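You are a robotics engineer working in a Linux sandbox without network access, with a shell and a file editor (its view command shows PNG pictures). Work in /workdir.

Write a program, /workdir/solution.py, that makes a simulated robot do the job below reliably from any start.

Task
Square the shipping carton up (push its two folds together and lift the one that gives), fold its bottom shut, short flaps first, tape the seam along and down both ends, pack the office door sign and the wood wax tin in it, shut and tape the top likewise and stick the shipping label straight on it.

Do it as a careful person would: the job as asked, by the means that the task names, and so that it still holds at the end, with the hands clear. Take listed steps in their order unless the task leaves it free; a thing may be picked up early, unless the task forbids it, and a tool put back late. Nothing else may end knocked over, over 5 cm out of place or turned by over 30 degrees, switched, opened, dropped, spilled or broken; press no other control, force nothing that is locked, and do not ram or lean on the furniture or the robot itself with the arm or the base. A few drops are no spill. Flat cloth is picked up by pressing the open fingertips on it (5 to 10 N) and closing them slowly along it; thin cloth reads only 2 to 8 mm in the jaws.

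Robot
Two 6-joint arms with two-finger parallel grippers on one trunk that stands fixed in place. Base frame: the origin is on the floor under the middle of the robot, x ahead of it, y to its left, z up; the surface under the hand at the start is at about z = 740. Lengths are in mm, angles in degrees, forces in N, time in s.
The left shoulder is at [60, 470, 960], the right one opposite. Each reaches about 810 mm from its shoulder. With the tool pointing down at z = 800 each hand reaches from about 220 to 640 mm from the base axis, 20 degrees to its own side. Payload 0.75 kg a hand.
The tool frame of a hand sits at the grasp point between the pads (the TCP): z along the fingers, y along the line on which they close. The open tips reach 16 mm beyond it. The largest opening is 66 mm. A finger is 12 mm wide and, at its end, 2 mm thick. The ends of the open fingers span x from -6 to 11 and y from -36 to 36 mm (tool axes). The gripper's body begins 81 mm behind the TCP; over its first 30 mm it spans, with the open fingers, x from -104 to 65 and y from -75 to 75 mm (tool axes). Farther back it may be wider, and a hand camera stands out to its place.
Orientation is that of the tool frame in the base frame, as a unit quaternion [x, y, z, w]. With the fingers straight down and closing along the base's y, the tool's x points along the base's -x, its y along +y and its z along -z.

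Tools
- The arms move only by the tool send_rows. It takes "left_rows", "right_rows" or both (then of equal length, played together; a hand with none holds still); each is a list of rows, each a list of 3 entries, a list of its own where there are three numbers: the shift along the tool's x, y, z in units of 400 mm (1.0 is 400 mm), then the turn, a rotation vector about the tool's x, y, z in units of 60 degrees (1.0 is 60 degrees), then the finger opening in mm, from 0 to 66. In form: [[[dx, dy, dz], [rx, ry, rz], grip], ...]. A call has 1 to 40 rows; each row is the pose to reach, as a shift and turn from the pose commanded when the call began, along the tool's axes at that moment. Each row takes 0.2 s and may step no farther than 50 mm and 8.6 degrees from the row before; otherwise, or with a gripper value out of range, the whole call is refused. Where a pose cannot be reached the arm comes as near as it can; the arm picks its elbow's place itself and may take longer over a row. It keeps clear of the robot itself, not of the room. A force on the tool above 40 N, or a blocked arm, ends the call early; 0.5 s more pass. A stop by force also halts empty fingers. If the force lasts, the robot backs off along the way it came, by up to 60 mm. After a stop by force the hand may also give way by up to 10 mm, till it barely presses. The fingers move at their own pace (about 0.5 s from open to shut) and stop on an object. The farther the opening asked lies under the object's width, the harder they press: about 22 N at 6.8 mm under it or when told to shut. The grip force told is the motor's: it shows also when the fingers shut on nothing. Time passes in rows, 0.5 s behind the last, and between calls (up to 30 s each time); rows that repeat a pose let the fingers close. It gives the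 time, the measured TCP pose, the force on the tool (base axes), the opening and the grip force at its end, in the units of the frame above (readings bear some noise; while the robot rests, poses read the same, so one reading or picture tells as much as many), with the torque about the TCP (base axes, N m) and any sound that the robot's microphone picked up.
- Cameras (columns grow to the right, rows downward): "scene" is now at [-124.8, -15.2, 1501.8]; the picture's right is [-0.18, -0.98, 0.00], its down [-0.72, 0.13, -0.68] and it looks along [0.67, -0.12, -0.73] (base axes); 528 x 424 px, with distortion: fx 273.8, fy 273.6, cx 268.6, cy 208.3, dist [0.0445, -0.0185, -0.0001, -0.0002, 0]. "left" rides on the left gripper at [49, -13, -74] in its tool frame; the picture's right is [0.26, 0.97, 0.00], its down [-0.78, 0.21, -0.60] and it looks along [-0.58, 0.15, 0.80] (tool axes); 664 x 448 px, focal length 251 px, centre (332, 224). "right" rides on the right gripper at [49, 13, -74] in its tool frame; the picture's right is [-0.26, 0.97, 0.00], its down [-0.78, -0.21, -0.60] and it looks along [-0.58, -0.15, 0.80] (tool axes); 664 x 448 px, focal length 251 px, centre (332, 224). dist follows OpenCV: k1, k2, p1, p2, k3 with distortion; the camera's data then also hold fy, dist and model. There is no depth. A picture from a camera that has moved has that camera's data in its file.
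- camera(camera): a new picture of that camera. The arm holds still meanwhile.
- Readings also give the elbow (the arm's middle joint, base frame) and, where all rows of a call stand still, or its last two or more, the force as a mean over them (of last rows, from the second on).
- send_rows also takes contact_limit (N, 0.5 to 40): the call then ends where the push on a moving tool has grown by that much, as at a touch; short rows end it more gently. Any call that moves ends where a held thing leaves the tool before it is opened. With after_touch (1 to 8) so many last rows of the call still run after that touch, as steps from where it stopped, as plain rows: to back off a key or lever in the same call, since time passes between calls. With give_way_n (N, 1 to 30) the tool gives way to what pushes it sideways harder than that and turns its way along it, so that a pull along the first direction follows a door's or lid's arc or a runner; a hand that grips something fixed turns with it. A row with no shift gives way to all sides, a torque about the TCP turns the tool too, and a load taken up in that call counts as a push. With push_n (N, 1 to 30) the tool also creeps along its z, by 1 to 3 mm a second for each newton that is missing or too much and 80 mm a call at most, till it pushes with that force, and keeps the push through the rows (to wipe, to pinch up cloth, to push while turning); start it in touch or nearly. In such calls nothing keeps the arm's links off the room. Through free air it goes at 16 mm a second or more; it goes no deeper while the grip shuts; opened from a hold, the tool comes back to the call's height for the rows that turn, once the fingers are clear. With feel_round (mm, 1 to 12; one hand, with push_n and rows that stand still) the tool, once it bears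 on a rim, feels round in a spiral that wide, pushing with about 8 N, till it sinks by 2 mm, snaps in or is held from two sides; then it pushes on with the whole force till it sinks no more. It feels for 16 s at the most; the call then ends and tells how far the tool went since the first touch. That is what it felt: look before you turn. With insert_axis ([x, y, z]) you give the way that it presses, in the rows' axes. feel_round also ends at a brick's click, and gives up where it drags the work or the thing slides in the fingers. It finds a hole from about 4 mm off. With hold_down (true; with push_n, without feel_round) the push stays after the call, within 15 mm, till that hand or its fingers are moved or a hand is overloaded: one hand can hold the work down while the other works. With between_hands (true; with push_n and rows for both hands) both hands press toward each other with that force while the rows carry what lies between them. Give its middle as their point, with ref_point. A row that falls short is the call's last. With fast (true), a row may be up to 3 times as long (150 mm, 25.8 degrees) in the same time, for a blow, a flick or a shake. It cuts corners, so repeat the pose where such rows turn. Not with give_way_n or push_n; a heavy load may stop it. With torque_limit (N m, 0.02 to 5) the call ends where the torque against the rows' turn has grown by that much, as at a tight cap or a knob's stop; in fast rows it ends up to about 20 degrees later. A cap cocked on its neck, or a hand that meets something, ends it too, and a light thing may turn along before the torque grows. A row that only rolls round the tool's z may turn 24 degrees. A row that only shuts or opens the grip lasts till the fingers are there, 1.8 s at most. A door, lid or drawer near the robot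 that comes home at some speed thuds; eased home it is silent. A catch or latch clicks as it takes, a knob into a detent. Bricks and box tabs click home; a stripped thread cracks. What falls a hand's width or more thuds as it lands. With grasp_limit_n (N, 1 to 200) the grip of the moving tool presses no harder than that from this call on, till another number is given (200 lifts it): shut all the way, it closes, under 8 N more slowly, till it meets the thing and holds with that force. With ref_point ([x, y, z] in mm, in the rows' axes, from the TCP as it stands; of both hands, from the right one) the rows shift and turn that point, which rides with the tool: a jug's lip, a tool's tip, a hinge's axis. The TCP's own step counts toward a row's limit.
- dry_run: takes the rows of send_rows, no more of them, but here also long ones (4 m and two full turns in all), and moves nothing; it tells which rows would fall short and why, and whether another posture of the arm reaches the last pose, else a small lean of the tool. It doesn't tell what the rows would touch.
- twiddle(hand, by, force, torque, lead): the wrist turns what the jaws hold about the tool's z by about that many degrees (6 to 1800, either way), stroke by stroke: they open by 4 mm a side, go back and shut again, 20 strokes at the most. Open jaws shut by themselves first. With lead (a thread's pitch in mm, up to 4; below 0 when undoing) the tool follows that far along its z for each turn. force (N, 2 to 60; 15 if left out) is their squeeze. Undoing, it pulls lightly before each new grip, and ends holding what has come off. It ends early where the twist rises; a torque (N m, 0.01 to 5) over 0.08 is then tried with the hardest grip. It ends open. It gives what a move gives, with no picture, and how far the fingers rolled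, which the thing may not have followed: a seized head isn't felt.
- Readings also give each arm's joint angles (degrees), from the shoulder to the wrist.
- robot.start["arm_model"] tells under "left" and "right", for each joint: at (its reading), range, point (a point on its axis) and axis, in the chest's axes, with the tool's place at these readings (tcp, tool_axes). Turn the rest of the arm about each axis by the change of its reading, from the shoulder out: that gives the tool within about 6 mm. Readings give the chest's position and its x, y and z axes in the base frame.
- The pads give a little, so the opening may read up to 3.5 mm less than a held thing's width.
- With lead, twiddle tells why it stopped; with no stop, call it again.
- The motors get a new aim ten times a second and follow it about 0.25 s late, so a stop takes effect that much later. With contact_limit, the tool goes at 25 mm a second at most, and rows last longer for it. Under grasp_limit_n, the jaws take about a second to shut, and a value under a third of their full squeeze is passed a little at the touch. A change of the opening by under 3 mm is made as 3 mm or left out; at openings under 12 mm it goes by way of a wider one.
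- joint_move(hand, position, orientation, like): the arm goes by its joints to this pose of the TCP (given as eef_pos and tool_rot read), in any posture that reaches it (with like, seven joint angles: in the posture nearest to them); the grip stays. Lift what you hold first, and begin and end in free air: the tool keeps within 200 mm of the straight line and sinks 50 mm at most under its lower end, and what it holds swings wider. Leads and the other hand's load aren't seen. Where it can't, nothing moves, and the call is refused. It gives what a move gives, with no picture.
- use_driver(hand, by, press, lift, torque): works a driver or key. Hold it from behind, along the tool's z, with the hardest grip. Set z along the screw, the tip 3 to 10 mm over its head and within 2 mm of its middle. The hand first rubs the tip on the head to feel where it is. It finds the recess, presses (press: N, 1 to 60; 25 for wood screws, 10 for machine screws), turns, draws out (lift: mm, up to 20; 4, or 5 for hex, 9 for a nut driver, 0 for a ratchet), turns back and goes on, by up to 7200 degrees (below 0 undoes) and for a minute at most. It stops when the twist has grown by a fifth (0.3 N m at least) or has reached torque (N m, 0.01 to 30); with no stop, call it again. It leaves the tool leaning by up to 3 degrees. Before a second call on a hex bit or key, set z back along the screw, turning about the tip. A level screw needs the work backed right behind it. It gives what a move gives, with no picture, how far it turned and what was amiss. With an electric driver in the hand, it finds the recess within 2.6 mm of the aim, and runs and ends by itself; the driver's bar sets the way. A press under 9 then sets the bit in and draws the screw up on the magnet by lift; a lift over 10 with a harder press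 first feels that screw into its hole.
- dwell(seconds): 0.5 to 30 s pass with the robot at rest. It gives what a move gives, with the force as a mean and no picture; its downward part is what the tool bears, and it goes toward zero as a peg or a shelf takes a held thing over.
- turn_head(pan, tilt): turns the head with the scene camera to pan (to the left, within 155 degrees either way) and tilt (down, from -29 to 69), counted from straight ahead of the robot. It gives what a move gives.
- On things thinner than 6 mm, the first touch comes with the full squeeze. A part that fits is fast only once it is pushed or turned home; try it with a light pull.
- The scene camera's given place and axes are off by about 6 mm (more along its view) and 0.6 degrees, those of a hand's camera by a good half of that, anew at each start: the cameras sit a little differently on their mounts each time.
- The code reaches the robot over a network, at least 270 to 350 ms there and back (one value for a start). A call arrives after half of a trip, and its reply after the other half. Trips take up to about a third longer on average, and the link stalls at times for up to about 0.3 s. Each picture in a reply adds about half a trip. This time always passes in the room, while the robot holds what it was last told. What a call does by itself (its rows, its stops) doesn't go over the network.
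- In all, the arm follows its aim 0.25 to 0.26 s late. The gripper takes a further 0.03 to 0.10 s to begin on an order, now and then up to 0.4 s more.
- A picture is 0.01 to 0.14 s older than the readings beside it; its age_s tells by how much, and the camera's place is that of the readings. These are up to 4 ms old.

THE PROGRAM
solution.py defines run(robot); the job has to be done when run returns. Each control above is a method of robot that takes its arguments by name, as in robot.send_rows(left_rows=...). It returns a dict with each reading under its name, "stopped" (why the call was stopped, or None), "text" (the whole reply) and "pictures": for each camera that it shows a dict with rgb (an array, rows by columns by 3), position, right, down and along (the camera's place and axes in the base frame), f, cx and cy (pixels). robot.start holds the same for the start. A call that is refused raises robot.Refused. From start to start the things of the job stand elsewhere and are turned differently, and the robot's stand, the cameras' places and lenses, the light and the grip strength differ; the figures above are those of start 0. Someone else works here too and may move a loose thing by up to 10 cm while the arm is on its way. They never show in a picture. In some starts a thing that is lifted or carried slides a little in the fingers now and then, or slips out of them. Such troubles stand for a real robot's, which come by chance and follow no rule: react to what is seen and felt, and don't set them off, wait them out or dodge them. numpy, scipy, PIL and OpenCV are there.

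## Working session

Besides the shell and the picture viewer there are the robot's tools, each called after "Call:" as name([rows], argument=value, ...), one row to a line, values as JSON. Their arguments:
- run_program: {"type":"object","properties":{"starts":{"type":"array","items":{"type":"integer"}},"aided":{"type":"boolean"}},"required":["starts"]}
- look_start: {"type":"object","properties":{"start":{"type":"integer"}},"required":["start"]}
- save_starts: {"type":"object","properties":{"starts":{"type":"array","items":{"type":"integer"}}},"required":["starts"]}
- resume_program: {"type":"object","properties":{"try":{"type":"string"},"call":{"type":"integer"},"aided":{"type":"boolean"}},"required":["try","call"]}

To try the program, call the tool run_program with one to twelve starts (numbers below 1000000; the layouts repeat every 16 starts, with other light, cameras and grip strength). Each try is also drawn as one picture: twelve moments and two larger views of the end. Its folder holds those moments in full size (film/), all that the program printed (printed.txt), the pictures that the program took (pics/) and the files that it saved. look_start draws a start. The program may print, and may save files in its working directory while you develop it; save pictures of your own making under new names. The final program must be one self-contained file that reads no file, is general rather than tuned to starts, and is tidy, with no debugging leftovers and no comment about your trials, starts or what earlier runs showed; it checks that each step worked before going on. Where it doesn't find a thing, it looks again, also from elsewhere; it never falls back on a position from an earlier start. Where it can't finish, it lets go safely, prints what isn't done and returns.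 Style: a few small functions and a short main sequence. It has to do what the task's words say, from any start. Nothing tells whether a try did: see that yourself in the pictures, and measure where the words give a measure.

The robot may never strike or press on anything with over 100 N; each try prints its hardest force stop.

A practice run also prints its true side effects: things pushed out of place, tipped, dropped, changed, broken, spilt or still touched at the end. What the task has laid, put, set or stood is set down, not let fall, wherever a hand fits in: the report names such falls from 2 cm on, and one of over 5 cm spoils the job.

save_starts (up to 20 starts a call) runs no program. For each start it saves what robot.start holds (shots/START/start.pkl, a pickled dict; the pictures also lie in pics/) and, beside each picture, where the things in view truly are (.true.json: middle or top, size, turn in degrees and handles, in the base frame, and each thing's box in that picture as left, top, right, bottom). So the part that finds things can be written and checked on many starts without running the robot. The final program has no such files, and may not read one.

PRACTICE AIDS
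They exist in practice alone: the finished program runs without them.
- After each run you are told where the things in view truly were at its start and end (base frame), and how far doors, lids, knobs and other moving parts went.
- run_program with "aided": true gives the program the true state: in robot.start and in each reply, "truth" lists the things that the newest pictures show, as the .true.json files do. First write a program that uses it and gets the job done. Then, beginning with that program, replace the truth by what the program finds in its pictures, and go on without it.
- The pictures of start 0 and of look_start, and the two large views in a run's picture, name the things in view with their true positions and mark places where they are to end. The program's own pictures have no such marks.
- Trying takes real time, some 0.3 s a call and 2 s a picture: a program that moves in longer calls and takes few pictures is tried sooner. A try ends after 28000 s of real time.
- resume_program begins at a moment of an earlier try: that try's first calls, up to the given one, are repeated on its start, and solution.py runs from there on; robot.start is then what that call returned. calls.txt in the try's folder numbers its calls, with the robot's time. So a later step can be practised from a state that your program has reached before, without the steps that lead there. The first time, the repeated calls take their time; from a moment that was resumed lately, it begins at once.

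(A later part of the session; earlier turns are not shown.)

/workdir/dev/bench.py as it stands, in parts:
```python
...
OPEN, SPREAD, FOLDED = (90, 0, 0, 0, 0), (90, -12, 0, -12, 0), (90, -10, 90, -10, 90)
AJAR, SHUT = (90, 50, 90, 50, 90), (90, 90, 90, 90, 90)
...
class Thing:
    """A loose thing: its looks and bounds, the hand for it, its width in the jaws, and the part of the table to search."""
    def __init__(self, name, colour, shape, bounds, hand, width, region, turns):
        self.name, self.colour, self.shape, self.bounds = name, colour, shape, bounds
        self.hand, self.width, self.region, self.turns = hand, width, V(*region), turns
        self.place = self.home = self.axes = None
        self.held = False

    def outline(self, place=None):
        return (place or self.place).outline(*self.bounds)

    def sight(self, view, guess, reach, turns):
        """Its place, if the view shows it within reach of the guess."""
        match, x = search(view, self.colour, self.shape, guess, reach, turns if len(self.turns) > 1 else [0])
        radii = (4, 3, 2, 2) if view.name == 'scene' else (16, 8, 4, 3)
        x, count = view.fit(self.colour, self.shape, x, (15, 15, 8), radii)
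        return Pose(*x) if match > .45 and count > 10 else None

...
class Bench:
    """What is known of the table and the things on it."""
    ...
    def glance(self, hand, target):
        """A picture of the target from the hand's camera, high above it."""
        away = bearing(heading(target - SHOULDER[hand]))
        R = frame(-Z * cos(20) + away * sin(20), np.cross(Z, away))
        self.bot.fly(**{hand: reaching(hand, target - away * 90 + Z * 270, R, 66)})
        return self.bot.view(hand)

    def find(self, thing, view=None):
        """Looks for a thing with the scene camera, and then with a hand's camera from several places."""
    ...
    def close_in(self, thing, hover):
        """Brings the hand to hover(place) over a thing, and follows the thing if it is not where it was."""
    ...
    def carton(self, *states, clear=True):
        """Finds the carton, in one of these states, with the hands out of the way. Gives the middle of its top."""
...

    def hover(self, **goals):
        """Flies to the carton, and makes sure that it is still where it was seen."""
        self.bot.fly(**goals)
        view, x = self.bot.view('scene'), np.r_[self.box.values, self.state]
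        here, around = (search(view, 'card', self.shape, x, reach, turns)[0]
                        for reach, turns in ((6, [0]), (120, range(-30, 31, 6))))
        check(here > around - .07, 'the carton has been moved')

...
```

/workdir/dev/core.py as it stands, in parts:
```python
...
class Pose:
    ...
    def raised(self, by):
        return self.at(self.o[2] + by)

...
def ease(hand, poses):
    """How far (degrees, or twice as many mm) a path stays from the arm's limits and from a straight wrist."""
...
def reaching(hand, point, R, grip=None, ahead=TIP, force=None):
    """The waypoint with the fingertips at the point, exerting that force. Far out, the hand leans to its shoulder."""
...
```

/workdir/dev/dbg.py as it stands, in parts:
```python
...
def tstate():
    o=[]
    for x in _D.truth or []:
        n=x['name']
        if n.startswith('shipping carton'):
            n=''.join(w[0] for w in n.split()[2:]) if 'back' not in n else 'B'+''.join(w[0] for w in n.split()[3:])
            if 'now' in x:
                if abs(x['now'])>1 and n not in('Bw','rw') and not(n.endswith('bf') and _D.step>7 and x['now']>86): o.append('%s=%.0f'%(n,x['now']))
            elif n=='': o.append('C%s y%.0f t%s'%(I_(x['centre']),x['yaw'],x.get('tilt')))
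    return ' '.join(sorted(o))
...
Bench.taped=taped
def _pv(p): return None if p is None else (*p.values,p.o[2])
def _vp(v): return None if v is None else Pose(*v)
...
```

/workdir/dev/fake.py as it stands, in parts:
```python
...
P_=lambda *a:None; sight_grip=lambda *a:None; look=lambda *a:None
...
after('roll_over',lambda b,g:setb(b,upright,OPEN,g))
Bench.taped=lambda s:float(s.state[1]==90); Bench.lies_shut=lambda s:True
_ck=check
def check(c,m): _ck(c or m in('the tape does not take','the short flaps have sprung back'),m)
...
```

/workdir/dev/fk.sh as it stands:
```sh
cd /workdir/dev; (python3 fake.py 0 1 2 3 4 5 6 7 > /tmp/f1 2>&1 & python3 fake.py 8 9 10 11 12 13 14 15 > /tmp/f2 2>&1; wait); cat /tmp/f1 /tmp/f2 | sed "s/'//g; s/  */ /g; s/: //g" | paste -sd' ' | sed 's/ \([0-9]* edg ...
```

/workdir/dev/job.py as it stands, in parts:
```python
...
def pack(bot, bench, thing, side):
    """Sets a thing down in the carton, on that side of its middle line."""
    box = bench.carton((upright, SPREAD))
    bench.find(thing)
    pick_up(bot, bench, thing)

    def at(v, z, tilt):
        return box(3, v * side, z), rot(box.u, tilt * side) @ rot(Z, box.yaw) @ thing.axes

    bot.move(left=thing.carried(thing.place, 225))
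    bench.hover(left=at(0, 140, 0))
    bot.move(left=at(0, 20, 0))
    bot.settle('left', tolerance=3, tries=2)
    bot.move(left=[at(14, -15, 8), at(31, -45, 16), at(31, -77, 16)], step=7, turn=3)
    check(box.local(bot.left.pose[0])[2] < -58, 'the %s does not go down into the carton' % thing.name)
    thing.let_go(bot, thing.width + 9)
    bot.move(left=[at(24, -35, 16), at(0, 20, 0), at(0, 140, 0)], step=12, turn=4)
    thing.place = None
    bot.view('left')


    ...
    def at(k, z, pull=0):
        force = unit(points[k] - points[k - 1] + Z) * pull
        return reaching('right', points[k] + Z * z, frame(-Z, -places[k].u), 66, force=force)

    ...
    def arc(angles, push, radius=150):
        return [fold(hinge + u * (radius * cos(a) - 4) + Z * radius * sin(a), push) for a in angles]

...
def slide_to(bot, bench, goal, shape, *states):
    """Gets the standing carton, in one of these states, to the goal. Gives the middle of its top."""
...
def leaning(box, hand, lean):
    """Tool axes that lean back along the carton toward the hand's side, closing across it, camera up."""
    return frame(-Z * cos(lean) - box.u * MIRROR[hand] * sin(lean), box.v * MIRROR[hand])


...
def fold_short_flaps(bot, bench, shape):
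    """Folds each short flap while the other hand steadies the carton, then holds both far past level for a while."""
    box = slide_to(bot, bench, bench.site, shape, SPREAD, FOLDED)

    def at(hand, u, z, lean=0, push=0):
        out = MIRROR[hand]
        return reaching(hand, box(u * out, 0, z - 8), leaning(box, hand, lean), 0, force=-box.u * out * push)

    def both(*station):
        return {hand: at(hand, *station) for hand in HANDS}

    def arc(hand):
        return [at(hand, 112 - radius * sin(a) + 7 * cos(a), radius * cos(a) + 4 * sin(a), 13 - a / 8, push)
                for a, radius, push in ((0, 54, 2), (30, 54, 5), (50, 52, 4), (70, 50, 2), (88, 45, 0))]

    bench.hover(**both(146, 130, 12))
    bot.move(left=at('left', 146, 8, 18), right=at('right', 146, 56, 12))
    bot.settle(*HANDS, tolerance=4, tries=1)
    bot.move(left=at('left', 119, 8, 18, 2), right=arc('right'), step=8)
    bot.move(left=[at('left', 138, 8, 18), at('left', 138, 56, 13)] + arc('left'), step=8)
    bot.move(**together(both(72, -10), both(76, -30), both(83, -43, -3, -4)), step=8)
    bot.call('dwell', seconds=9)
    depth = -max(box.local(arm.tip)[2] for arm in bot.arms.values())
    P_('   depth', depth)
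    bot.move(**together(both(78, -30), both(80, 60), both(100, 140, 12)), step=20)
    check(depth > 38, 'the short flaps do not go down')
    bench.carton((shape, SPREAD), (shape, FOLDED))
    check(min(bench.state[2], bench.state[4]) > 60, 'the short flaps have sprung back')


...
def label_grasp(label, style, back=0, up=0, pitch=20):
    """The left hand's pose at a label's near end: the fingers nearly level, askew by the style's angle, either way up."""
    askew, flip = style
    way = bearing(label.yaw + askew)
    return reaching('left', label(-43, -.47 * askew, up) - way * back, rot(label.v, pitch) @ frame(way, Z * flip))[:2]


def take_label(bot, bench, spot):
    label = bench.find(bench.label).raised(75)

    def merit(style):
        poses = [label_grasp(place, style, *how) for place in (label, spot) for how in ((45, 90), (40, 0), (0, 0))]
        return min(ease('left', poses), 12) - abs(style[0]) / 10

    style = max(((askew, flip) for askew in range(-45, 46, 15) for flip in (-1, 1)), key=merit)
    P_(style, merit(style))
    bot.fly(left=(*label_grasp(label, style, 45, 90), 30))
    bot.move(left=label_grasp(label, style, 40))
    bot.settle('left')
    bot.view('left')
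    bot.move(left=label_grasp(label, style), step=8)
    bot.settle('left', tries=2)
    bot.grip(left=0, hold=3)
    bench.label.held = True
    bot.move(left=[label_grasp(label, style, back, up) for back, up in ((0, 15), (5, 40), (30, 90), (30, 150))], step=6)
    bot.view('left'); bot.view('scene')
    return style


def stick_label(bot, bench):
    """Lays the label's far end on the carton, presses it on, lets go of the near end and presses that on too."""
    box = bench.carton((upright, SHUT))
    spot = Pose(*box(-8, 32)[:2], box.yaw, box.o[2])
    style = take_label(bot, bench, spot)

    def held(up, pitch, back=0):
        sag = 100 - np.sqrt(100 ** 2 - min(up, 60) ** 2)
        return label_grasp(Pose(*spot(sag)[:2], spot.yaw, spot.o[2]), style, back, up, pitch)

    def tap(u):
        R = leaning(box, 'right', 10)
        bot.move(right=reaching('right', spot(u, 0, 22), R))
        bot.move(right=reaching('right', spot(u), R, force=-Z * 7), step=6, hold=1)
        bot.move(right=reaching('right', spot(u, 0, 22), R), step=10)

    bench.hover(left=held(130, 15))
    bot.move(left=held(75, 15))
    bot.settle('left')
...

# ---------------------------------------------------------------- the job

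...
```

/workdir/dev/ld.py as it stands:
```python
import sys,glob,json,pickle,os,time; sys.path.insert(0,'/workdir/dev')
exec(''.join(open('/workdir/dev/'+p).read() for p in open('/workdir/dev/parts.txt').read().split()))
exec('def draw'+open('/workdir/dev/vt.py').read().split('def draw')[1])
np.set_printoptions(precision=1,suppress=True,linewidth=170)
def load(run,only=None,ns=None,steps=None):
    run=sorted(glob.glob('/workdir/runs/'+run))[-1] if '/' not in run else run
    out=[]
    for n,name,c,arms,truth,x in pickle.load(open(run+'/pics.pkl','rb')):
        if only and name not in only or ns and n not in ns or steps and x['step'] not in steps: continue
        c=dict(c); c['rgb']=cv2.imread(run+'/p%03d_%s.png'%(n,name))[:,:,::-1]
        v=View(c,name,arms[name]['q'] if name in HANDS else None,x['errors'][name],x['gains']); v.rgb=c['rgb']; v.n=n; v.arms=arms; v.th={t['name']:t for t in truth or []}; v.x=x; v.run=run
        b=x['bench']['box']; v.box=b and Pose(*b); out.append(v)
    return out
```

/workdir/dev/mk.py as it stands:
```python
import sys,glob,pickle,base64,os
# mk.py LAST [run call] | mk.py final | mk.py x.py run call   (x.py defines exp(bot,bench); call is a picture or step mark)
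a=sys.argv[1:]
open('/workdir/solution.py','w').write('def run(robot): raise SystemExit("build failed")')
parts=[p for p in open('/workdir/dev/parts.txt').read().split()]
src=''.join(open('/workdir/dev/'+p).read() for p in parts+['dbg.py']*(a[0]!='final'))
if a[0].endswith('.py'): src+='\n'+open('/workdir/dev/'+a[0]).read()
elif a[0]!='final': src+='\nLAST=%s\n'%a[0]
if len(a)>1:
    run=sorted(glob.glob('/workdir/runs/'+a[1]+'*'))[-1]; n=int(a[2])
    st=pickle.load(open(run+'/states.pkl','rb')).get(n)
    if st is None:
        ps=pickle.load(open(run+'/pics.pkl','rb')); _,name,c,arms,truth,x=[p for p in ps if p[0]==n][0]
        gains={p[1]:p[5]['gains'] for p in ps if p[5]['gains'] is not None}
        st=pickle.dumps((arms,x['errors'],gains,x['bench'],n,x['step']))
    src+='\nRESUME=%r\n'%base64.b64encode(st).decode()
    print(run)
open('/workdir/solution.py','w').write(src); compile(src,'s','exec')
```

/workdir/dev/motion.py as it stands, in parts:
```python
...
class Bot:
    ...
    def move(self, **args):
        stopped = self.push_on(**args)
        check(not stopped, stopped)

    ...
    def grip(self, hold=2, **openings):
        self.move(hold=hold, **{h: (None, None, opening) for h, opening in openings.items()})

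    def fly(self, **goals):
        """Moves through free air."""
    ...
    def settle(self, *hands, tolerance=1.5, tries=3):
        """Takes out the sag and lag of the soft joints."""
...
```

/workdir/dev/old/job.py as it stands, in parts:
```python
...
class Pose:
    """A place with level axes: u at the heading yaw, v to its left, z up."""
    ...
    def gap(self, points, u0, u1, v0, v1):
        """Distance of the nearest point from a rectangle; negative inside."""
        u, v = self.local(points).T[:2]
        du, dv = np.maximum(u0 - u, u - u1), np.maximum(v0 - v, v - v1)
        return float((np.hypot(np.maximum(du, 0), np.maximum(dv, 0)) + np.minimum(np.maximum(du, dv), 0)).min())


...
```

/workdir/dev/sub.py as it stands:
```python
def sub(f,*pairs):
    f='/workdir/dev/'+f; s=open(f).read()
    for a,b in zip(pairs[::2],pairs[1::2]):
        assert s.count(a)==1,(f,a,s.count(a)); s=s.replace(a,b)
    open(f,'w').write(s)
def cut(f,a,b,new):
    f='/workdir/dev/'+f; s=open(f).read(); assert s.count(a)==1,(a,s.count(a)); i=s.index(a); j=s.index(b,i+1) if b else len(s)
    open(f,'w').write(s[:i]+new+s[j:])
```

View /tmp/m.png

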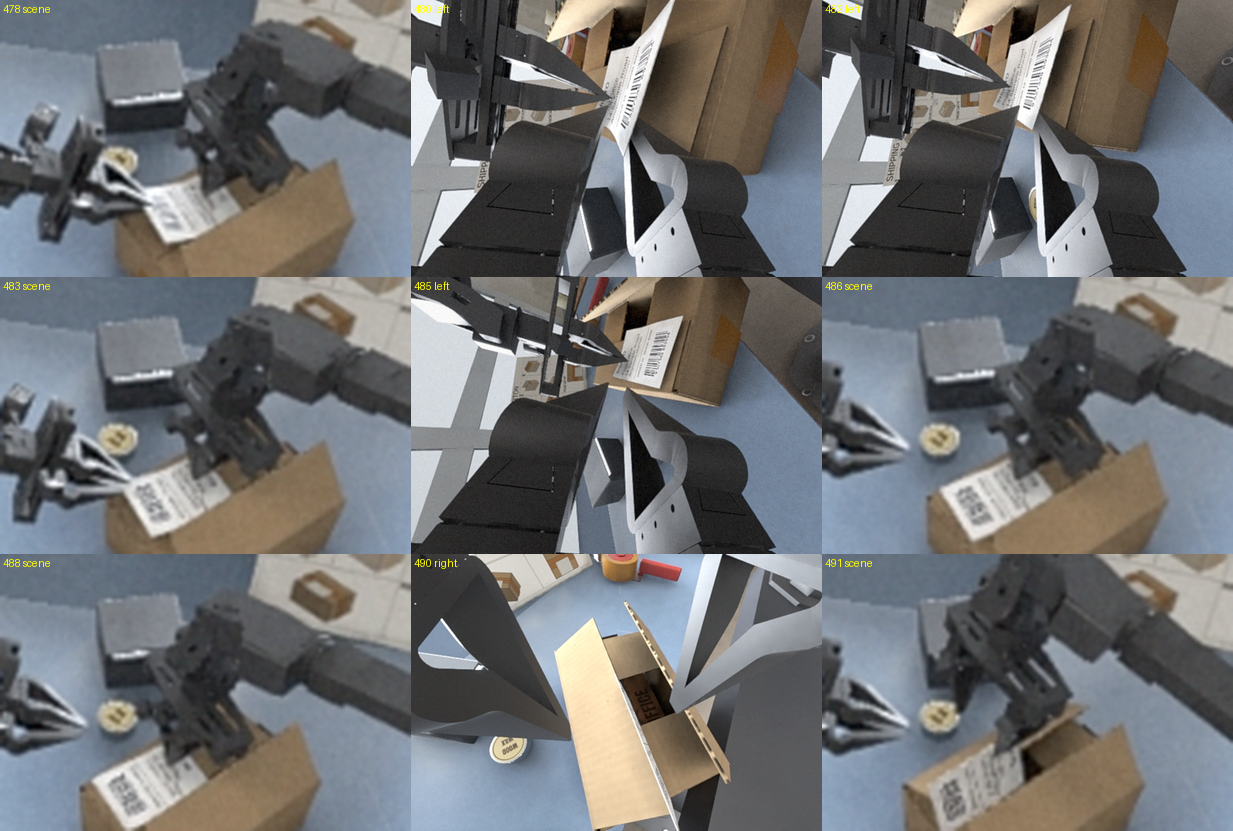

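```bash
cd /workdir; CX=330 CY=-60 CZ=840 ZM=.3 python3 dev/show.py 074_start0 406,408,428,430,440,459 3 .62
```

```text
/workdir/runs/074_start0 6
```

View /tmp/m.png

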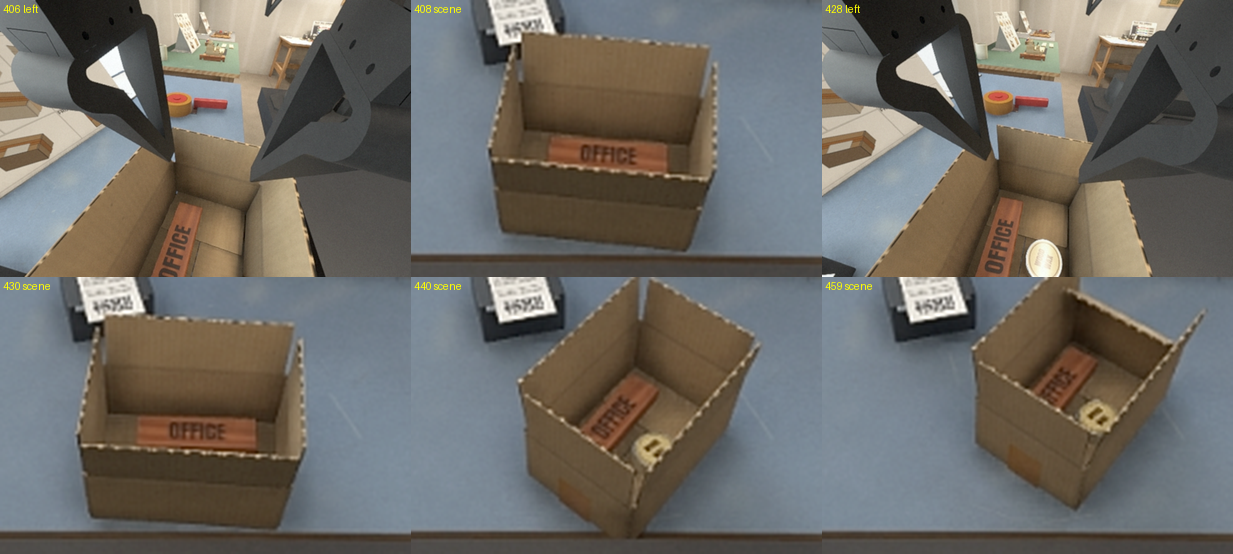

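```bash
cd /workdir/dev; cat > a.py <<'E'
from ld import *
ims=[]
for v in load('074_start0',ns=(406,428,408,430)):
    b=v.box; floor=np.array([b(u,w,-78) for u in range(-90,91,4) for w in range(-60,61,4)])
    print(v.n,[ (c,int(v.at(v.colours[c][1],floor).sum()*16)) for c in ('wood','lid')], v.at(v.light,floor).max())
    im=v.rgb.copy(); im[v.colours['wood'][1]]=(255,0,0); im[v.colours['lid'][1]]=(0,255,0)
    if v.name=='left': ims.append(im)
cv2.imwrite('/tmp/m.png',np.hstack(ims)[:,:,::-1])
E
python3 a.py
```

```text
406 [('wood', 4597), ('lid', 0)] 127.8263
408 [('wood', 7853), ('lid', 42)] 113.75953
428 [('wood', 5175), ('lid', 1900)] 247.73256
430 [('wood', 8980), ('lid', 89)] 108.095955
```

View /tmp/m.png

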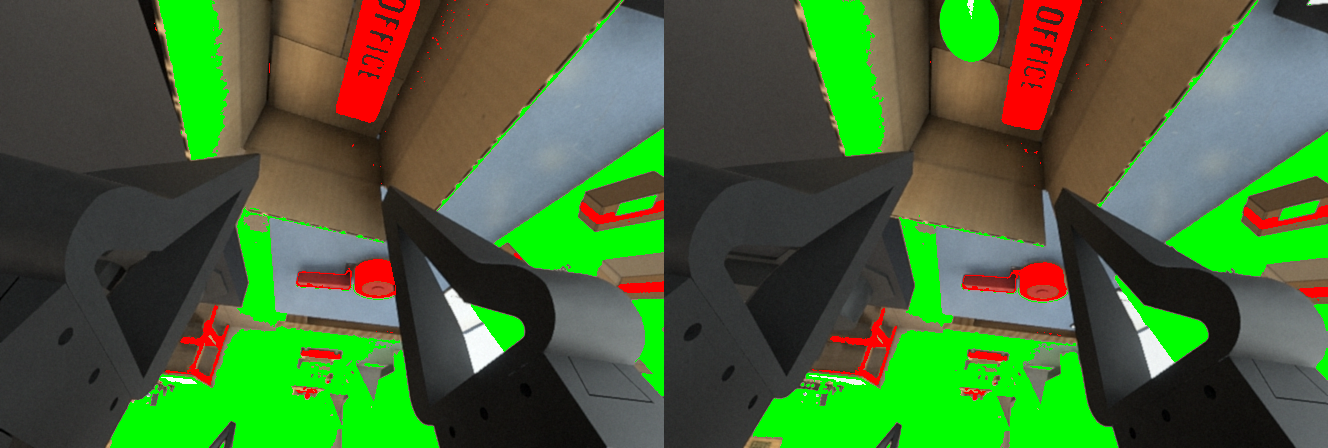

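```bash
cd /workdir/dev; cat > a.py <<'E'
from sub import *
sub('job.py','''    bot.move(left=[at('left', 138, 8, 18), at('left', 138, 56, 13)] + arc('left'), step=8)
''','''    bot.move(left=[at('left', 138, 8, 18), at('left', 138, 56, 13)],
             right=[at('right', 80, 70), at('right', 142, 50, 14), at('right', 142, 0, 18)], step=15)
    bot.move(left=arc('left'), right=at('right', 119, 0, 18, 2), step=8)
    bot.move(right=[at('right', 142, 0, 18), at('right', 135, 60, 14), at('right', 84, 66, 8)], step=15)
    bot.move(right=arc('right')[2:], step=8)
''',
'''    box = bench.carton((upright, SPREAD))
    bench.find(thing)
''','''    box = bench.carton((upright, SPREAD))
    place = thing.sight(bench.view, thing.region, 290, thing.turns)
    if (not place or box.gap([place.o], -110, 110, -75, 75) < 0) and bench.holds(thing):
        return
    bench.find(thing)
''',
'''    thing.place = None
    bot.view('left')
''','''    thing.place = None
    check(bench.holds(thing), 'the %s is not in the carton' % thing.name)
''')
sub('bench.py','    def hover(self','''    def holds(self, thing):
        """Whether a look from above shows the thing in the open carton."""
        view = self.glance('left', self.box(0, 0, -90))
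        floor = np.array([self.box(u, v, -78) for u in range(-90, 91, 4) for v in range(-56, 57, 4)])
        return view.at(view.colours[thing.colour][1], floor).mean() > thing.width * thing.bounds[1] / 50000

    def hover(self''')
sub('dbg.py','def _pv(p)','''_hd=Bench.holds
def holds(self,thing):
    g=self.glance; vs=[]; self.glance=lambda *a:(vs.append(g(*a)),vs[0])[1]
    r=_hd(self,thing); del self.glance; floor=np.array([self.box(u,v,-78) for u in range(-90,91,4) for v in range(-56,57,4)])
    P_('   HOLDS',thing.name,r,['%.3f'%vs[0].at(vs[0].colours[c][1],floor).mean() for c in('wood','lid')]); return r
Bench.holds=holds
def _pv(p)''',
"_D.step>7 and","_D.step>8 and")
sub('fake.py','Bench.taped=','Bench.holds=lambda s,t:(s.glance("left",s.box(0,0,-90)),True)[1]; Thing.sight=lambda s,*a:s.place; Bench.taped=')
cut('job.py','def take_label(','# ---------------------------------------------------------------- the job','''def take_label(bot, bench, spot):
    """Pinches the end of the label that stands out from the feeder, and peels the label off."""
    def merit(style):
        poses = [label_grasp(place, style, *how) for place in (label, spot) for how in ((45, 90), (40, 0), (0, 0))]
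        return min(ease('left', poses), 12) - abs(style[0]) / 10

    label = bench.find(bench.label).raised(75)
    style = bench.label.style = max(((askew, flip) for askew in range(-45, 46, 15) for flip in (-1, 1)), key=merit)
    P_(style, merit(style))
    label = bench.close_in(bench.label, lambda place: (*label_grasp(place.raised(75), style, 45, 60), 30)).raised(75)
    bot.move(left=label_grasp(label, style, 40))
    bot.settle('left')
    bot.move(left=label_grasp(label, style), step=8)
    bot.settle('left', tries=2)
    bot.grip(left=0, hold=3)
    bot.move(left=[label_grasp(label, style, back, up) for back, up in ((0, 15), (5, 40), (30, 90), (30, 150))], step=6)
    view = bot.view('left')
    bench.label.held = view.at(view.colours['paper'][1], label.outline(-30, 45, -25, 25)).mean() < .3
    check(bench.label.held, 'the label was missed')
    bot.view('scene')


def stick_label(bot, bench):
    """Lays the label's far end on the carton, presses it on, lets go of the near end and presses that on too."""
    box = slide_to(bot, bench, bench.site, upright, SHUT)
    spot = Pose(*box(-8, 32)[:2], box.yaw, box.o[2])
    if not bench.label.held:
        take_label(bot, bench, spot)

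    def held(up, pitch, back=0):
        sag = 100 - np.sqrt(100 ** 2 - min(up, 60) ** 2)
        return label_grasp(Pose(*spot(sag)[:2], spot.yaw, spot.o[2]), bench.label.style, back, up, pitch)

    def tap(u):
        R = leaning(box, 'right', 10)
        bot.move(right=reaching('right', spot(u, 0, 22), R))
        bot.move(right=reaching('right', spot(u), R, force=-Z * 7), step=6, hold=1)
        bot.move(right=reaching('right', spot(u, 0, 22), R), step=10)

    bench.hover(left=held(130, 15))
    bot.move(left=held(75, 15))
    bot.settle('left')
    bot.view('scene'); bot.view('left')
    bot.move(left=[held(45, 15), held(25, 20), held(5, 26)], step=6)
    bot.view('scene'); bot.view('left')
    bot.fly(right=reaching('right', spot(45, 0, 80), leaning(box, 'right', 10), 0))
    for u in (45, 15, -15):
        tap(u)
    bot.view('scene')
    bot.grip(left=12)
    bench.label.held = False
    bot.move(left=[held(8, 26, 30), held(70, 26, 80)], step=8)
    tap(-45)
    bot.move(right=(bot.right.aim[0] + Z * 80,))
    bench.carton((upright, SHUT))
    bench.glance('left', spot.o)


''')
sub('bench.py','self.place = self.home = self.axes = None','self.place = self.home = self.axes = self.style = None')
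E
python3 a.py; sh fk.sh; cd ..; python3 dev/mk.py 99
```

```text
0 edge 236.0 Traceback (most recent call last):  File "/workdir/dev/fake.py", line 74, in <module>  trystep(bot,b,*args)  ~~~~^^^^^^^^^^^^^  File "<string>", line 1489, in stick_label  File "<string>", line 1479, in take_label AttributeErrorNoneType object has no attribute at
8 edge 288.0 Traceback (most recent call last):  File "/workdir/dev/fake.py", line 74, in <module>  trystep(bot,b,*args)  ~~~~^^^^^^^^^^^^^  File "<string>", line 1489, in stick_label  File "<string>", line 1479, in take_label AttributeErrorNoneType object has no attribute at
```

```bash
cd /workdir/dev; cat > a.py <<'E'
from sub import *
sub('job.py','''    view = bot.view('left')
    bench.label.held = view.at(view.colours['paper'][1], label.outline(-30, 45, -25, 25)).mean() < .3
    check(bench.label.held, 'the label was missed')
''','''    bot.view('left')
    bench.label.held = True
''','''    label = bench.close_in(bench.label, lambda place: (*label_grasp(place.raised(75), style, 45, 60), 30)).raised(75)
''','''    bench.glance('left', label.o)
    bot.fly(left=(*label_grasp(label, style, 45, 60), 30))
    bot.view('left')
''')
E
python3 a.py; sh fk.sh; cd ..; python3 dev/mk.py 99
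```

```text
0 edge 236.0  991s set_down:l=3(straight@757)
1 edge 244.0  987s set_down:l=3(straight@757)
2 edge 226.0  1000s set_down:l=3(straight@757)
3 edge 274.0  1000s pick_up:l=4(q1+@761) set_down:l=3(straight@758)
4 edge 236.0  988s set_down:l=3(straight@757)
5 edge 272.0  1000s set_down:l=3(straight@757)
6 edge 320.0  994s pick_up:l=4(q1+@760) set_down:l=3(straight@757)
7 edge 234.0  991s set_down:l=3(straight@757)
8 edge 288.0  985s set_down:l=3(straight@757) take_gun:r=-5(straight@808) lay_tape:r=3(q5-@1044) return_gun:r=-4(straight@859) tape_shut:r=4(straight@914)
9 edge 226.0  987s set_down:l=3(straight@757) take_gun:r=2(straight@822)
10 edge 298.0  994s set_down:l=3(straight@758)
11 edge 230.0  956s 
12 edge 232.0  982s set_down:l=3(straight@758)
13 edge 328.0  1001s set_down:l=3(straight@757) take_gun:r=3(straight@763) lay_tape:r=2(reach@1002)
14 edge 222.0  990s set_down:l=3(straight@758)
15 edge 224.0  984s set_down:l=3(straight@757)
```

Call:
run_program(starts=[0,8,13,15,4,11], aided=true)

```text
start 0: the program ran to its end; ended at 571 s after 245 calls; force stops 0; side effects: order box right bottom is still touched; picture: runs/075_start0/film.png
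truly, at the start (base frame, mm): office door sign middle [359.0, 60.0, 752.0], turned -93.0 degrees; shipping carton inside top [462.0, -139.0, 818.0], turned -120.0 degrees; wood wax tin middle [353.0, 209.0, 753.0], turned -148.0 degrees; shipping label middle [562.0, 62.0, 815.0], turned -76.0 degrees; shipping carton back bottom flap middle [349.0, -246.0, 751.0], turned to 0.0 degrees (shut 90.0, open 0.0); shipping carton back wall middle [425.0, -291.0, 751.0], turned to 178.0 degrees (shut 90.0, open 0.0); shipping carton front bottom flap middle [424.0, -117.0, 742.0], turned to 0.0 degrees (shut 90.0, open 0.0); shipping carton left bottom flap middle [445.0, -88.0, 748.0], turned to 0.0 degrees (shut 90.0, open 0.0); shipping carton back top flap middle [502.0, -336.0, 751.0], turned to 0.0 degrees (shut 90.0, open 0.0); shipping carton left wall middle [519.0, -131.0, 748.0], turned to 2.0 degrees (shut 90.0, open 0.0); label feeder middle [587.0, 68.0, 777.0], turned -76.0 degrees; shipping carton front top flap middle [578.0, -206.0, 742.0], turned to 0.0 degrees (shut 90.0, open 0.0); shipping carton left top flap middle [592.0, -174.0, 748.0], turned to 0.0 degrees (shut 90.0, open 0.0); red tape gun middle [443.0, -514.0, 769.0], turned 5.0 degrees; leaflet middle [779.0, -286.0, 873.0], turned -99.0 degrees
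truly, at the end (base frame, mm): office door sign middle [451.0, 336.0, 752.0], turned 0.0 degrees; shipping carton inside top [380.0, 30.0, 862.0], turned -158.0 degrees; wood wax tin middle [295.0, 334.0, 753.0], turned -105.0 degrees; shipping label middle [562.0, 62.0, 815.0], turned -76.0 degrees; red tape gun middle [443.0, -514.0, 769.0], turned 5.0 degrees; shipping carton back top flap middle [341.0, -133.0, 864.0], turned to 0.1 degrees (shut 90.0, open 0.0); shipping carton left bottom flap middle [425.0, 93.0, 875.0], turned to 1.1 degrees (shut 90.0, open 0.0); shipping carton back bottom flap middle [270.0, 29.0, 880.0], turned to -1.2 degrees (shut 90.0, open 0.0)
truly, parts that move: shipping carton back bottom flap turns from 90 (shut) to 0 (open) degrees: 0 at the start, -19.5 to 5.1 on the way, -1.2 at the end; shipping carton back wall turns from 90 (shut) to 0 (open) degrees: 178 at the start, 45 to 178 on the way, 127.2 at the end; shipping carton front bottom flap turns from 90 (shut) to 0 (open) degrees: 0 at the start, -20.8 to 0.7 on the way, -6.1 at the end; shipping carton left bottom flap turns from 90 (shut) to 0 (open) degrees: 0 at the start, -0.9 to 10.4 on the way, 1.1 at the end; shipping carton back top flap turns from 90 (shut) to 0 (open) degrees: 0 at the start, -0.6 to 3 on the way, 0.1 at the end; shipping carton left wall turns from 90 (shut) to 0 (open) degrees: 2 at the start, 2 to 135 on the way, 52.8 at the end; shipping carton front top flap turns from 90 (shut) to 0 (open) degrees: 0 at the start, -0.8 to 9 on the way, 1.6 at the end; shipping carton left top flap turns from 90 (shut) to 0 (open) degrees: 0 at the start, -7.1 to 0 on the way, -1.3 at the end
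Trouble: the short flaps do not go down
Trouble: the carton is not as it should be
FAILED at fold its short bottom flaps
step 6 571s

start 8: the program ran to its end; ended at 482 s after 207 calls; force stops 0; side effects: order box right is still touched; picture: runs/075_start8/film.png
truly, at the start (base frame, mm): shipping carton middle [401.0, -87.0, 742.0], turned -72.0 degrees; office door sign middle [406.0, 142.0, 752.0], turned -7.0 degrees; shipping carton inside top [358.0, -101.0, 818.0], turned -72.0 degrees; wood wax tin middle [423.0, 258.0, 753.0], turned -49.0 degrees; shipping label middle [599.0, 179.0, 815.0], turned -117.0 degrees; shipping carton left bottom flap middle [309.0, -80.0, 748.0], turned to 0.0 degrees (shut 90.0, open 0.0); shipping carton front bottom flap middle [316.0, -115.0, 742.0], turned to 0.0 degrees (shut 90.0, open 0.0); shipping carton left wall middle [390.0, -54.0, 748.0], turned to 2.0 degrees (shut 90.0, open 0.0); shipping carton left top flap middle [470.0, -27.0, 748.0], turned to 0.0 degrees (shut 90.0, open 0.0); shipping carton back bottom flap middle [363.0, -257.0, 751.0], turned to 0.0 degrees (shut 90.0, open 0.0); shipping carton front top flap middle [485.0, -59.0, 742.0], turned to 0.0 degrees (shut 90.0, open 0.0); shipping carton back wall middle [448.0, -229.0, 751.0], turned to 178.0 degrees (shut 90.0, open 0.0); label feeder middle [622.0, 167.0, 777.0], turned -117.0 degrees; shipping carton back top flap middle [532.0, -202.0, 751.0], turned to 0.0 degrees (shut 90.0, open 0.0)
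truly, at the end (base frame, mm): shipping carton middle [258.0, 29.0, 865.0], turned -141.0 degrees; office door sign middle [502.0, 332.0, 752.0], turned 0.0 degrees; shipping carton inside top [291.0, -32.0, 921.0], turned -141.0 degrees; wood wax tin middle [349.0, 332.0, 753.0], turned -18.0 degrees; shipping label middle [599.0, 179.0, 815.0], turned -117.0 degrees; shipping carton back bottom flap middle [239.0, -126.0, 952.0], turned to -4.8 degrees (shut 90.0, open 0.0); shipping carton right bottom flap middle [151.0, -114.0, 923.0], turned to 1.1 degrees (shut 90.0, open 0.0); shipping carton back wall middle [261.0, -124.0, 866.0], turned to 127.2 degrees (shut 90.0, open 0.0); shipping carton front bottom flap middle [232.0, 32.0, 950.0], turned to -5.1 degrees (shut 90.0, open 0.0); red tape gun middle [507.0, -455.0, 769.0], turned -4.0 degrees; shipping carton left bottom flap middle [322.0, 19.0, 971.0], turned to 1.0 degrees (shut 90.0, open 0.0); shipping carton right wall middle [174.0, -114.0, 841.0], turned to 52.8 degrees (shut 90.0, open 0.0)
truly, parts that move: shipping carton left bottom flap turns from 90 (shut) to 0 (open) degrees: 0 at the start, -1 to 3.6 on the way, 1 at the end; shipping carton front bottom flap turns from 90 (shut) to 0 (open) degrees: 0 at the start, -20.8 to 0.9 on the way, -5.1 at the end; shipping carton left wall turns from 90 (shut) to 0 (open) degrees: 2 at the start, 2 to 135 on the way, 52.8 at the end; shipping carton left top flap turns from 90 (shut) to 0 (open) degrees: 0 at the start, -10.6 to 0 on the way, -1.3 at the end; shipping carton back bottom flap turns from 90 (shut) to 0 (open) degrees: 0 at the start, -20.3 to 2.7 on the way, -4.8 at the end; shipping carton front top flap turns from 90 (shut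) to 0 (open) degrees: 0 at the start, -0.7 to 12.5 on the way, 1.4 at the end; shipping carton back wall turns from 90 (shut) to 0 (open) degrees: 178 at the start, 45 to 178 on the way, 127.2 at the end; shipping carton back top flap turns from 90 (shut) to 0 (open) degrees: 0 at the start, -1.5 to 3.1 on the way, 0.7 at the end
Trouble: the short flaps do not go down
Trouble: the carton is not as it should be
FAILED at fold its short bottom flaps
step 6 482s

start 13: the program ran to its end; ended at 477 s after 197 calls; force stops 0; side effects: none; picture: runs/075_start13/film.png
truly, at the start (base frame, mm): shipping carton middle [469.0, -147.0, 742.0], turned -75.0 degrees; office door sign middle [474.0, 88.0, 752.0], turned 19.0 degrees; shipping carton inside top [426.0, -158.0, 818.0], turned -75.0 degrees; wood wax tin middle [444.0, 184.0, 753.0], turned 113.0 degrees; shipping label middle [640.0, 133.0, 815.0], turned -108.0 degrees; shipping carton left bottom flap middle [378.0, -135.0, 748.0], turned to 0.0 degrees (shut 90.0, open 0.0); shipping carton front bottom flap middle [383.0, -170.0, 742.0], turned to 0.0 degrees (shut 90.0, open 0.0); shipping carton left wall middle [460.0, -113.0, 748.0], turned to 2.0 degrees (shut 90.0, open 0.0); shipping carton back bottom flap middle [421.0, -315.0, 751.0], turned to 0.0 degrees (shut 90.0, open 0.0); shipping carton left top flap middle [542.0, -92.0, 748.0], turned to 0.0 degrees (shut 90.0, open 0.0); shipping carton front top flap middle [555.0, -125.0, 742.0], turned to 0.0 degrees (shut 90.0, open 0.0); shipping carton back wall middle [507.0, -292.0, 751.0], turned to 178.0 degrees (shut 90.0, open 0.0); shipping carton back top flap middle [593.0, -270.0, 751.0], turned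 to 0.0 degrees (shut 90.0, open 0.0)
truly, at the end (base frame, mm): shipping carton middle [408.0, -120.0, 866.0], turned 151.0 degrees; office door sign middle [559.0, 331.0, 752.0], turned 0.0 degrees; shipping carton inside top [371.0, -187.0, 911.0], turned 151.0 degrees; wood wax tin middle [395.0, 330.0, 753.0], turned 151.0 degrees; shipping label middle [640.0, 133.0, 815.0], turned -108.0 degrees; shipping carton back bottom flap middle [291.0, -228.0, 955.0], turned to -8.9 degrees (shut 90.0, open 0.0); shipping carton back wall middle [294.0, -222.0, 866.0], turned to 109.8 degrees (shut 90.0, open 0.0); shipping carton left bottom flap middle [445.0, -222.0, 951.0], turned to 8.8 degrees (shut 90.0, open 0.0); shipping carton right bottom flap middle [254.0, -117.0, 951.0], turned to 1.1 degrees (shut 90.0, open 0.0); shipping carton left wall middle [448.0, -226.0, 866.0], turned to 70.2 degrees (shut 90.0, open 0.0); shipping carton back top flap middle [294.0, -222.0, 778.0], turned to 1.4 degrees (shut 90.0, open 0.0); shipping carton right wall middle [254.0, -116.0, 866.0], turned to 70.2 degrees (shut 90.0, open 0.0); shipping carton front bottom flap middle [411.0, -116.0, 955.0], turned to -7.5 degrees (shut 90.0, open 0.0); shipping carton left top flap middle [449.0, -227.0, 782.0], turned to -1.2 degrees (shut 90.0, open 0.0)
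truly, parts that move: shipping carton left bottom flap turns from 90 (shut) to 0 (open) degrees: 0 at the start, -3.1 to 21.4 on the way, 8.8 at the end; shipping carton front bottom flap turns from 90 (shut) to 0 (open) degrees: 0 at the start, -20.6 to 1 on the way, -7.5 at the end; shipping carton left wall turns from 90 (shut) to 0 (open) degrees: 2 at the start, 2 to 135 on the way, 70.2 at the end; shipping carton back bottom flap turns from 90 (shut) to 0 (open) degrees: 0 at the start, -22.2 to 0 on the way, -8.9 at the end; shipping carton left top flap turns from 90 (shut) to 0 (open) degrees: 0 at the start, -1.2 to 0 on the way, -1.2 at the end; shipping carton front top flap turns from 90 (shut) to 0 (open) degrees: 0 at the start, -1.8 to 1.6 on the way, 1.1 at the end; shipping carton back wall turns from 90 (shut) to 0 (open) degrees: 178 at the start, 45 to 178 on the way, 109.8 at the end; shipping carton back top flap turns from 90 (shut) to 0 (open) degrees: 0 at the start, -0.4 to 2.9 on the way, 1.4 at the end
Trouble: the short flaps do not go down
Trouble: the carton is not as it should be
FAILED at fold its short bottom flaps
step 6 476s

start 15: the program ran to its end; ended at 434 s after 188 calls; force stops 0; side effects: none; picture: runs/075_start15/film.png
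truly, at the start (base frame, mm): shipping carton middle [342.0, -142.0, 742.0], turned -80.0 degrees; office door sign middle [339.0, 63.0, 752.0], turned -7.0 degrees; shipping carton inside top [299.0, -150.0, 818.0], turned -80.0 degrees; wood wax tin middle [290.0, 171.0, 753.0], turned -168.0 degrees; shipping label middle [505.0, 130.0, 815.0], turned -102.0 degrees; shipping carton left wall middle [336.0, -108.0, 748.0], turned to 2.0 degrees (shut 90.0, open 0.0); shipping carton front top flap middle [430.0, -127.0, 742.0], turned to 0.0 degrees (shut 90.0, open 0.0); shipping carton left top flap middle [420.0, -93.0, 748.0], turned to 0.0 degrees (shut 90.0, open 0.0); shipping carton back wall middle [368.0, -290.0, 751.0], turned to 178.0 degrees (shut 90.0, open 0.0); shipping carton back top flap middle [456.0, -275.0, 751.0], turned to 0.0 degrees (shut 90.0, open 0.0); shipping carton front bottom flap middle [255.0, -158.0, 742.0], turned to 0.0 degrees (shut 90.0, open 0.0); shipping carton left bottom flap middle [253.0, -122.0, 748.0], turned to 0.0 degrees (shut 90.0, open 0.0); shipping carton back bottom flap middle [281.0, -305.0, 751.0], turned to 0.0 degrees (shut 90.0, open 0.0); label feeder middle [531.0, 125.0, 777.0], turned -102.0 degrees; leaflet middle [730.0, -264.0, 873.0], turned -83.0 degrees
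truly, at the end (base frame, mm): shipping carton middle [371.0, -18.0, 866.0], turned -172.0 degrees; office door sign middle [456.0, 325.0, 752.0], turned 0.0 degrees; shipping carton inside top [381.0, -94.0, 911.0], turned -172.0 degrees; wood wax tin middle [290.0, 328.0, 753.0], turned -100.0 degrees; shipping label middle [505.0, 130.0, 815.0], turned -102.0 degrees; red tape gun middle [377.0, -593.0, 769.0], turned 18.0 degrees; shipping carton back bottom flap middle [298.0, -156.0, 955.0], turned to -5.0 degrees (shut 90.0, open 0.0); shipping carton back wall middle [298.0, -153.0, 866.0], turned to 126.9 degrees (shut 90.0, open 0.0); shipping carton right bottom flap middle [224.0, -99.0, 951.0], turned to 1.1 degrees (shut 90.0, open 0.0); shipping carton right wall middle [224.0, -99.0, 866.0], turned to 53.1 degrees (shut 90.0, open 0.0)
truly, parts that move: shipping carton left wall turns from 90 (shut) to 0 (open) degrees: 2 at the start, 2 to 135 on the way, 53.1 at the end; shipping carton front top flap turns from 90 (shut) to 0 (open) degrees: 0 at the start, -0.7 to 2.9 on the way, -0.2 at the end; shipping carton left top flap turns from 90 (shut) to 0 (open) degrees: 0 at the start, 0 to 0 on the way, 0 at the end; shipping carton back wall turns from 90 (shut) to 0 (open) degrees: 178 at the start, 45 to 178 on the way, 126.9 at the end; shipping carton back top flap turns from 90 (shut) to 0 (open) degrees: 0 at the start, -1.2 to 1.1 on the way, 1.1 at the end; shipping carton front bottom flap turns from 90 (shut) to 0 (open) degrees: 0 at the start, -20.2 to 0.5 on the way, -4.9 at the end; shipping carton left bottom flap turns from 90 (shut) to 0 (open) degrees: 0 at the start, -1 to 9 on the way, 0.9 at the end; shipping carton back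 bottom flap turns from 90 (shut) to 0 (open) degrees: 0 at the start, -19.5 to 0.9 on the way, -5 at the end
Trouble: the short flaps do not go down
Trouble: the carton is not as it should be
FAILED at fold its short bottom flaps
step 6 434s

start 4: the program ran to its end; ended at 459 s after 189 calls; force stops 0; side effects: none; picture: runs/075_start4/film.png
truly, at the start (base frame, mm): shipping carton middle [396.0, -149.0, 742.0], turned -86.0 degrees; office door sign middle [396.0, 79.0, 752.0], turned -92.0 degrees; shipping carton inside top [351.0, -152.0, 818.0], turned -86.0 degrees; wood wax tin middle [425.0, 205.0, 753.0], turned -109.0 degrees; shipping label middle [539.0, 96.0, 815.0], turned -106.0 degrees; shipping carton back wall middle [406.0, -299.0, 751.0], turned to 178.0 degrees (shut 90.0, open 0.0); shipping carton back bottom flap middle [317.0, -304.0, 751.0], turned to 0.0 degrees (shut 90.0, open 0.0); shipping carton front bottom flap middle [307.0, -155.0, 742.0], turned to 0.0 degrees (shut 90.0, open 0.0); shipping carton left bottom flap middle [309.0, -119.0, 748.0], turned to 0.0 degrees (shut 90.0, open 0.0); shipping carton left wall middle [394.0, -114.0, 748.0], turned to 2.0 degrees (shut 90.0, open 0.0); shipping carton back top flap middle [494.0, -293.0, 751.0], turned to 0.0 degrees (shut 90.0, open 0.0); shipping carton front top flap middle [485.0, -143.0, 742.0], turned to 0.0 degrees (shut 90.0, open 0.0); shipping carton left top flap middle [478.0, -109.0, 748.0], turned to 0.0 degrees (shut 90.0, open 0.0); label feeder middle [564.0, 88.0, 777.0], turned -106.0 degrees; red tape gun middle [495.0, -493.0, 769.0], turned 17.0 degrees
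truly, at the end (base frame, mm): shipping carton middle [452.0, -50.0, 866.0], turned -143.0 degrees; office door sign middle [458.0, 325.0, 752.0], turned 0.0 degrees; shipping carton inside top [498.0, -112.0, 911.0], turned -143.0 degrees; wood wax tin middle [299.0, 328.0, 753.0], turned -59.0 degrees; shipping label middle [539.0, 96.0, 815.0], turned -106.0 degrees; shipping carton right bottom flap middle [375.0, -192.0, 951.0], turned to 1.0 degrees (shut 90.0, open 0.0); shipping carton right wall middle [374.0, -192.0, 866.0], turned to 61.5 degrees (shut 90.0, open 0.0); shipping carton back bottom flap middle [475.0, -201.0, 955.0], turned to 1.4 degrees (shut 90.0, open 0.0); red tape gun middle [495.0, -493.0, 769.0], turned 17.0 degrees; shipping carton back wall middle [476.0, -202.0, 866.0], turned to 118.5 degrees (shut 90.0, open 0.0); shipping carton right top flap middle [375.0, -192.0, 782.0], turned to 1.3 degrees (shut 90.0, open 0.0)
truly, parts that move: shipping carton back wall turns from 90 (shut) to 0 (open) degrees: 178 at the start, 45 to 178 on the way, 118.5 at the end; shipping carton back bottom flap turns from 90 (shut) to 0 (open) degrees: 0 at the start, -19.5 to 12.7 on the way, 1.4 at the end; shipping carton front bottom flap turns from 90 (shut) to 0 (open) degrees: 0 at the start, -20.4 to 0.3 on the way, -7.3 at the end; shipping carton left bottom flap turns from 90 (shut) to 0 (open) degrees: 0 at the start, -0.8 to 9.6 on the way, 1.1 at the end; shipping carton left wall turns from 90 (shut) to 0 (open) degrees: 2 at the start, 2 to 135 on the way, 61.5 at the end; shipping carton back top flap turns from 90 (shut) to 0 (open) degrees: 0 at the start, -1.3 to 2.1 on the way, 0.1 at the end; shipping carton front top flap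 turns from 90 (shut) to 0 (open) degrees: 0 at the start, -0.8 to 12.2 on the way, 1.3 at the end; shipping carton left top flap turns from 90 (shut) to 0 (open) degrees: 0 at the start, -8.7 to 0 on the way, -1.3 at the end
Trouble: the short flaps do not go down
Trouble: the carton is not as it should be
FAILED at fold its short bottom flaps
step 6 459s

start 11: the program ran to its end; ended at 428 s after 180 calls; force stops 0; side effects: none; picture: runs/075_start11/film.png
truly, at the start (base frame, mm): shipping carton middle [456.0, -57.0, 742.0], turned -79.0 degrees; office door sign middle [393.0, 158.0, 752.0], turned 173.0 degrees; shipping carton inside top [412.0, -65.0, 818.0], turned -79.0 degrees; wood wax tin middle [447.0, 309.0, 753.0], turned -99.0 degrees; shipping label middle [560.0, 192.0, 815.0], turned -80.0 degrees; shipping carton left bottom flap middle [366.0, -39.0, 748.0], turned to 0.0 degrees (shut 90.0, open 0.0); label feeder middle [585.0, 196.0, 777.0], turned -80.0 degrees; shipping carton front bottom flap middle [368.0, -74.0, 742.0], turned to 0.0 degrees (shut 90.0, open 0.0); shipping carton back bottom flap middle [397.0, -221.0, 751.0], turned to 0.0 degrees (shut 90.0, open 0.0); shipping carton left wall middle [449.0, -22.0, 748.0], turned to 2.0 degrees (shut 90.0, open 0.0); shipping carton back wall middle [484.0, -204.0, 751.0], turned to 178.0 degrees (shut 90.0, open 0.0); shipping carton left top flap middle [532.0, -6.0, 748.0], turned to 0.0 degrees (shut 90.0, open 0.0); shipping carton front top flap middle [543.0, -40.0, 742.0], turned to 0.0 degrees (shut 90.0, open 0.0)
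truly, at the end (base frame, mm): shipping carton middle [435.0, -88.0, 866.0], turned 132.0 degrees; office door sign middle [362.0, 398.0, 752.0], turned -180.0 degrees; shipping carton inside top [378.0, -140.0, 911.0], turned 132.0 degrees; wood wax tin middle [447.0, 309.0, 753.0], turned -99.0 degrees; shipping label middle [560.0, 192.0, 815.0], turned -80.0 degrees; shipping carton back bottom flap middle [286.0, -139.0, 955.0], turned to -6.4 degrees (shut 90.0, open 0.0); shipping carton left bottom flap middle [436.0, -196.0, 951.0], turned to -0.8 degrees (shut 90.0, open 0.0); shipping carton back wall middle [289.0, -136.0, 866.0], turned to 114.8 degrees (shut 90.0, open 0.0); red tape gun middle [484.0, -458.0, 769.0], turned 31.0 degrees; shipping carton left wall middle [436.0, -195.0, 866.0], turned to 65.2 degrees (shut 90.0, open 0.0)
truly, parts that move: shipping carton left bottom flap turns from 90 (shut) to 0 (open) degrees: 0 at the start, -4.9 to 8.4 on the way, -0.8 at the end; shipping carton front bottom flap turns from 90 (shut) to 0 (open) degrees: 0 at the start, -20.5 to 0.2 on the way, -7.3 at the end; shipping carton back bottom flap turns from 90 (shut) to 0 (open) degrees: 0 at the start, -20.1 to 0 on the way, -6.4 at the end; shipping carton left wall turns from 90 (shut) to 0 (open) degrees: 2 at the start, 2 to 135 on the way, 65.2 at the end; shipping carton back wall turns from 90 (shut) to 0 (open) degrees: 178 at the start, 45 to 178 on the way, 114.8 at the end; shipping carton left top flap turns from 90 (shut) to 0 (open) degrees: 0 at the start, -2.4 to 0 on the way, -1 at the end; shipping carton front top flap turns from 90 (shut) to 0 (open) degrees: 0 at the start, -1.1 to 3.8 on the way, 1.3 at the end; shipping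 carton back top flap turns from 90 (shut) to 0 (open) degrees: 0 at the start, -0.3 to 1.8 on the way, 1 at the end
Trouble: the short flaps do not go down
Trouble: the carton is not as it should be
FAILED at fold its short bottom flaps
step 6 428s
```

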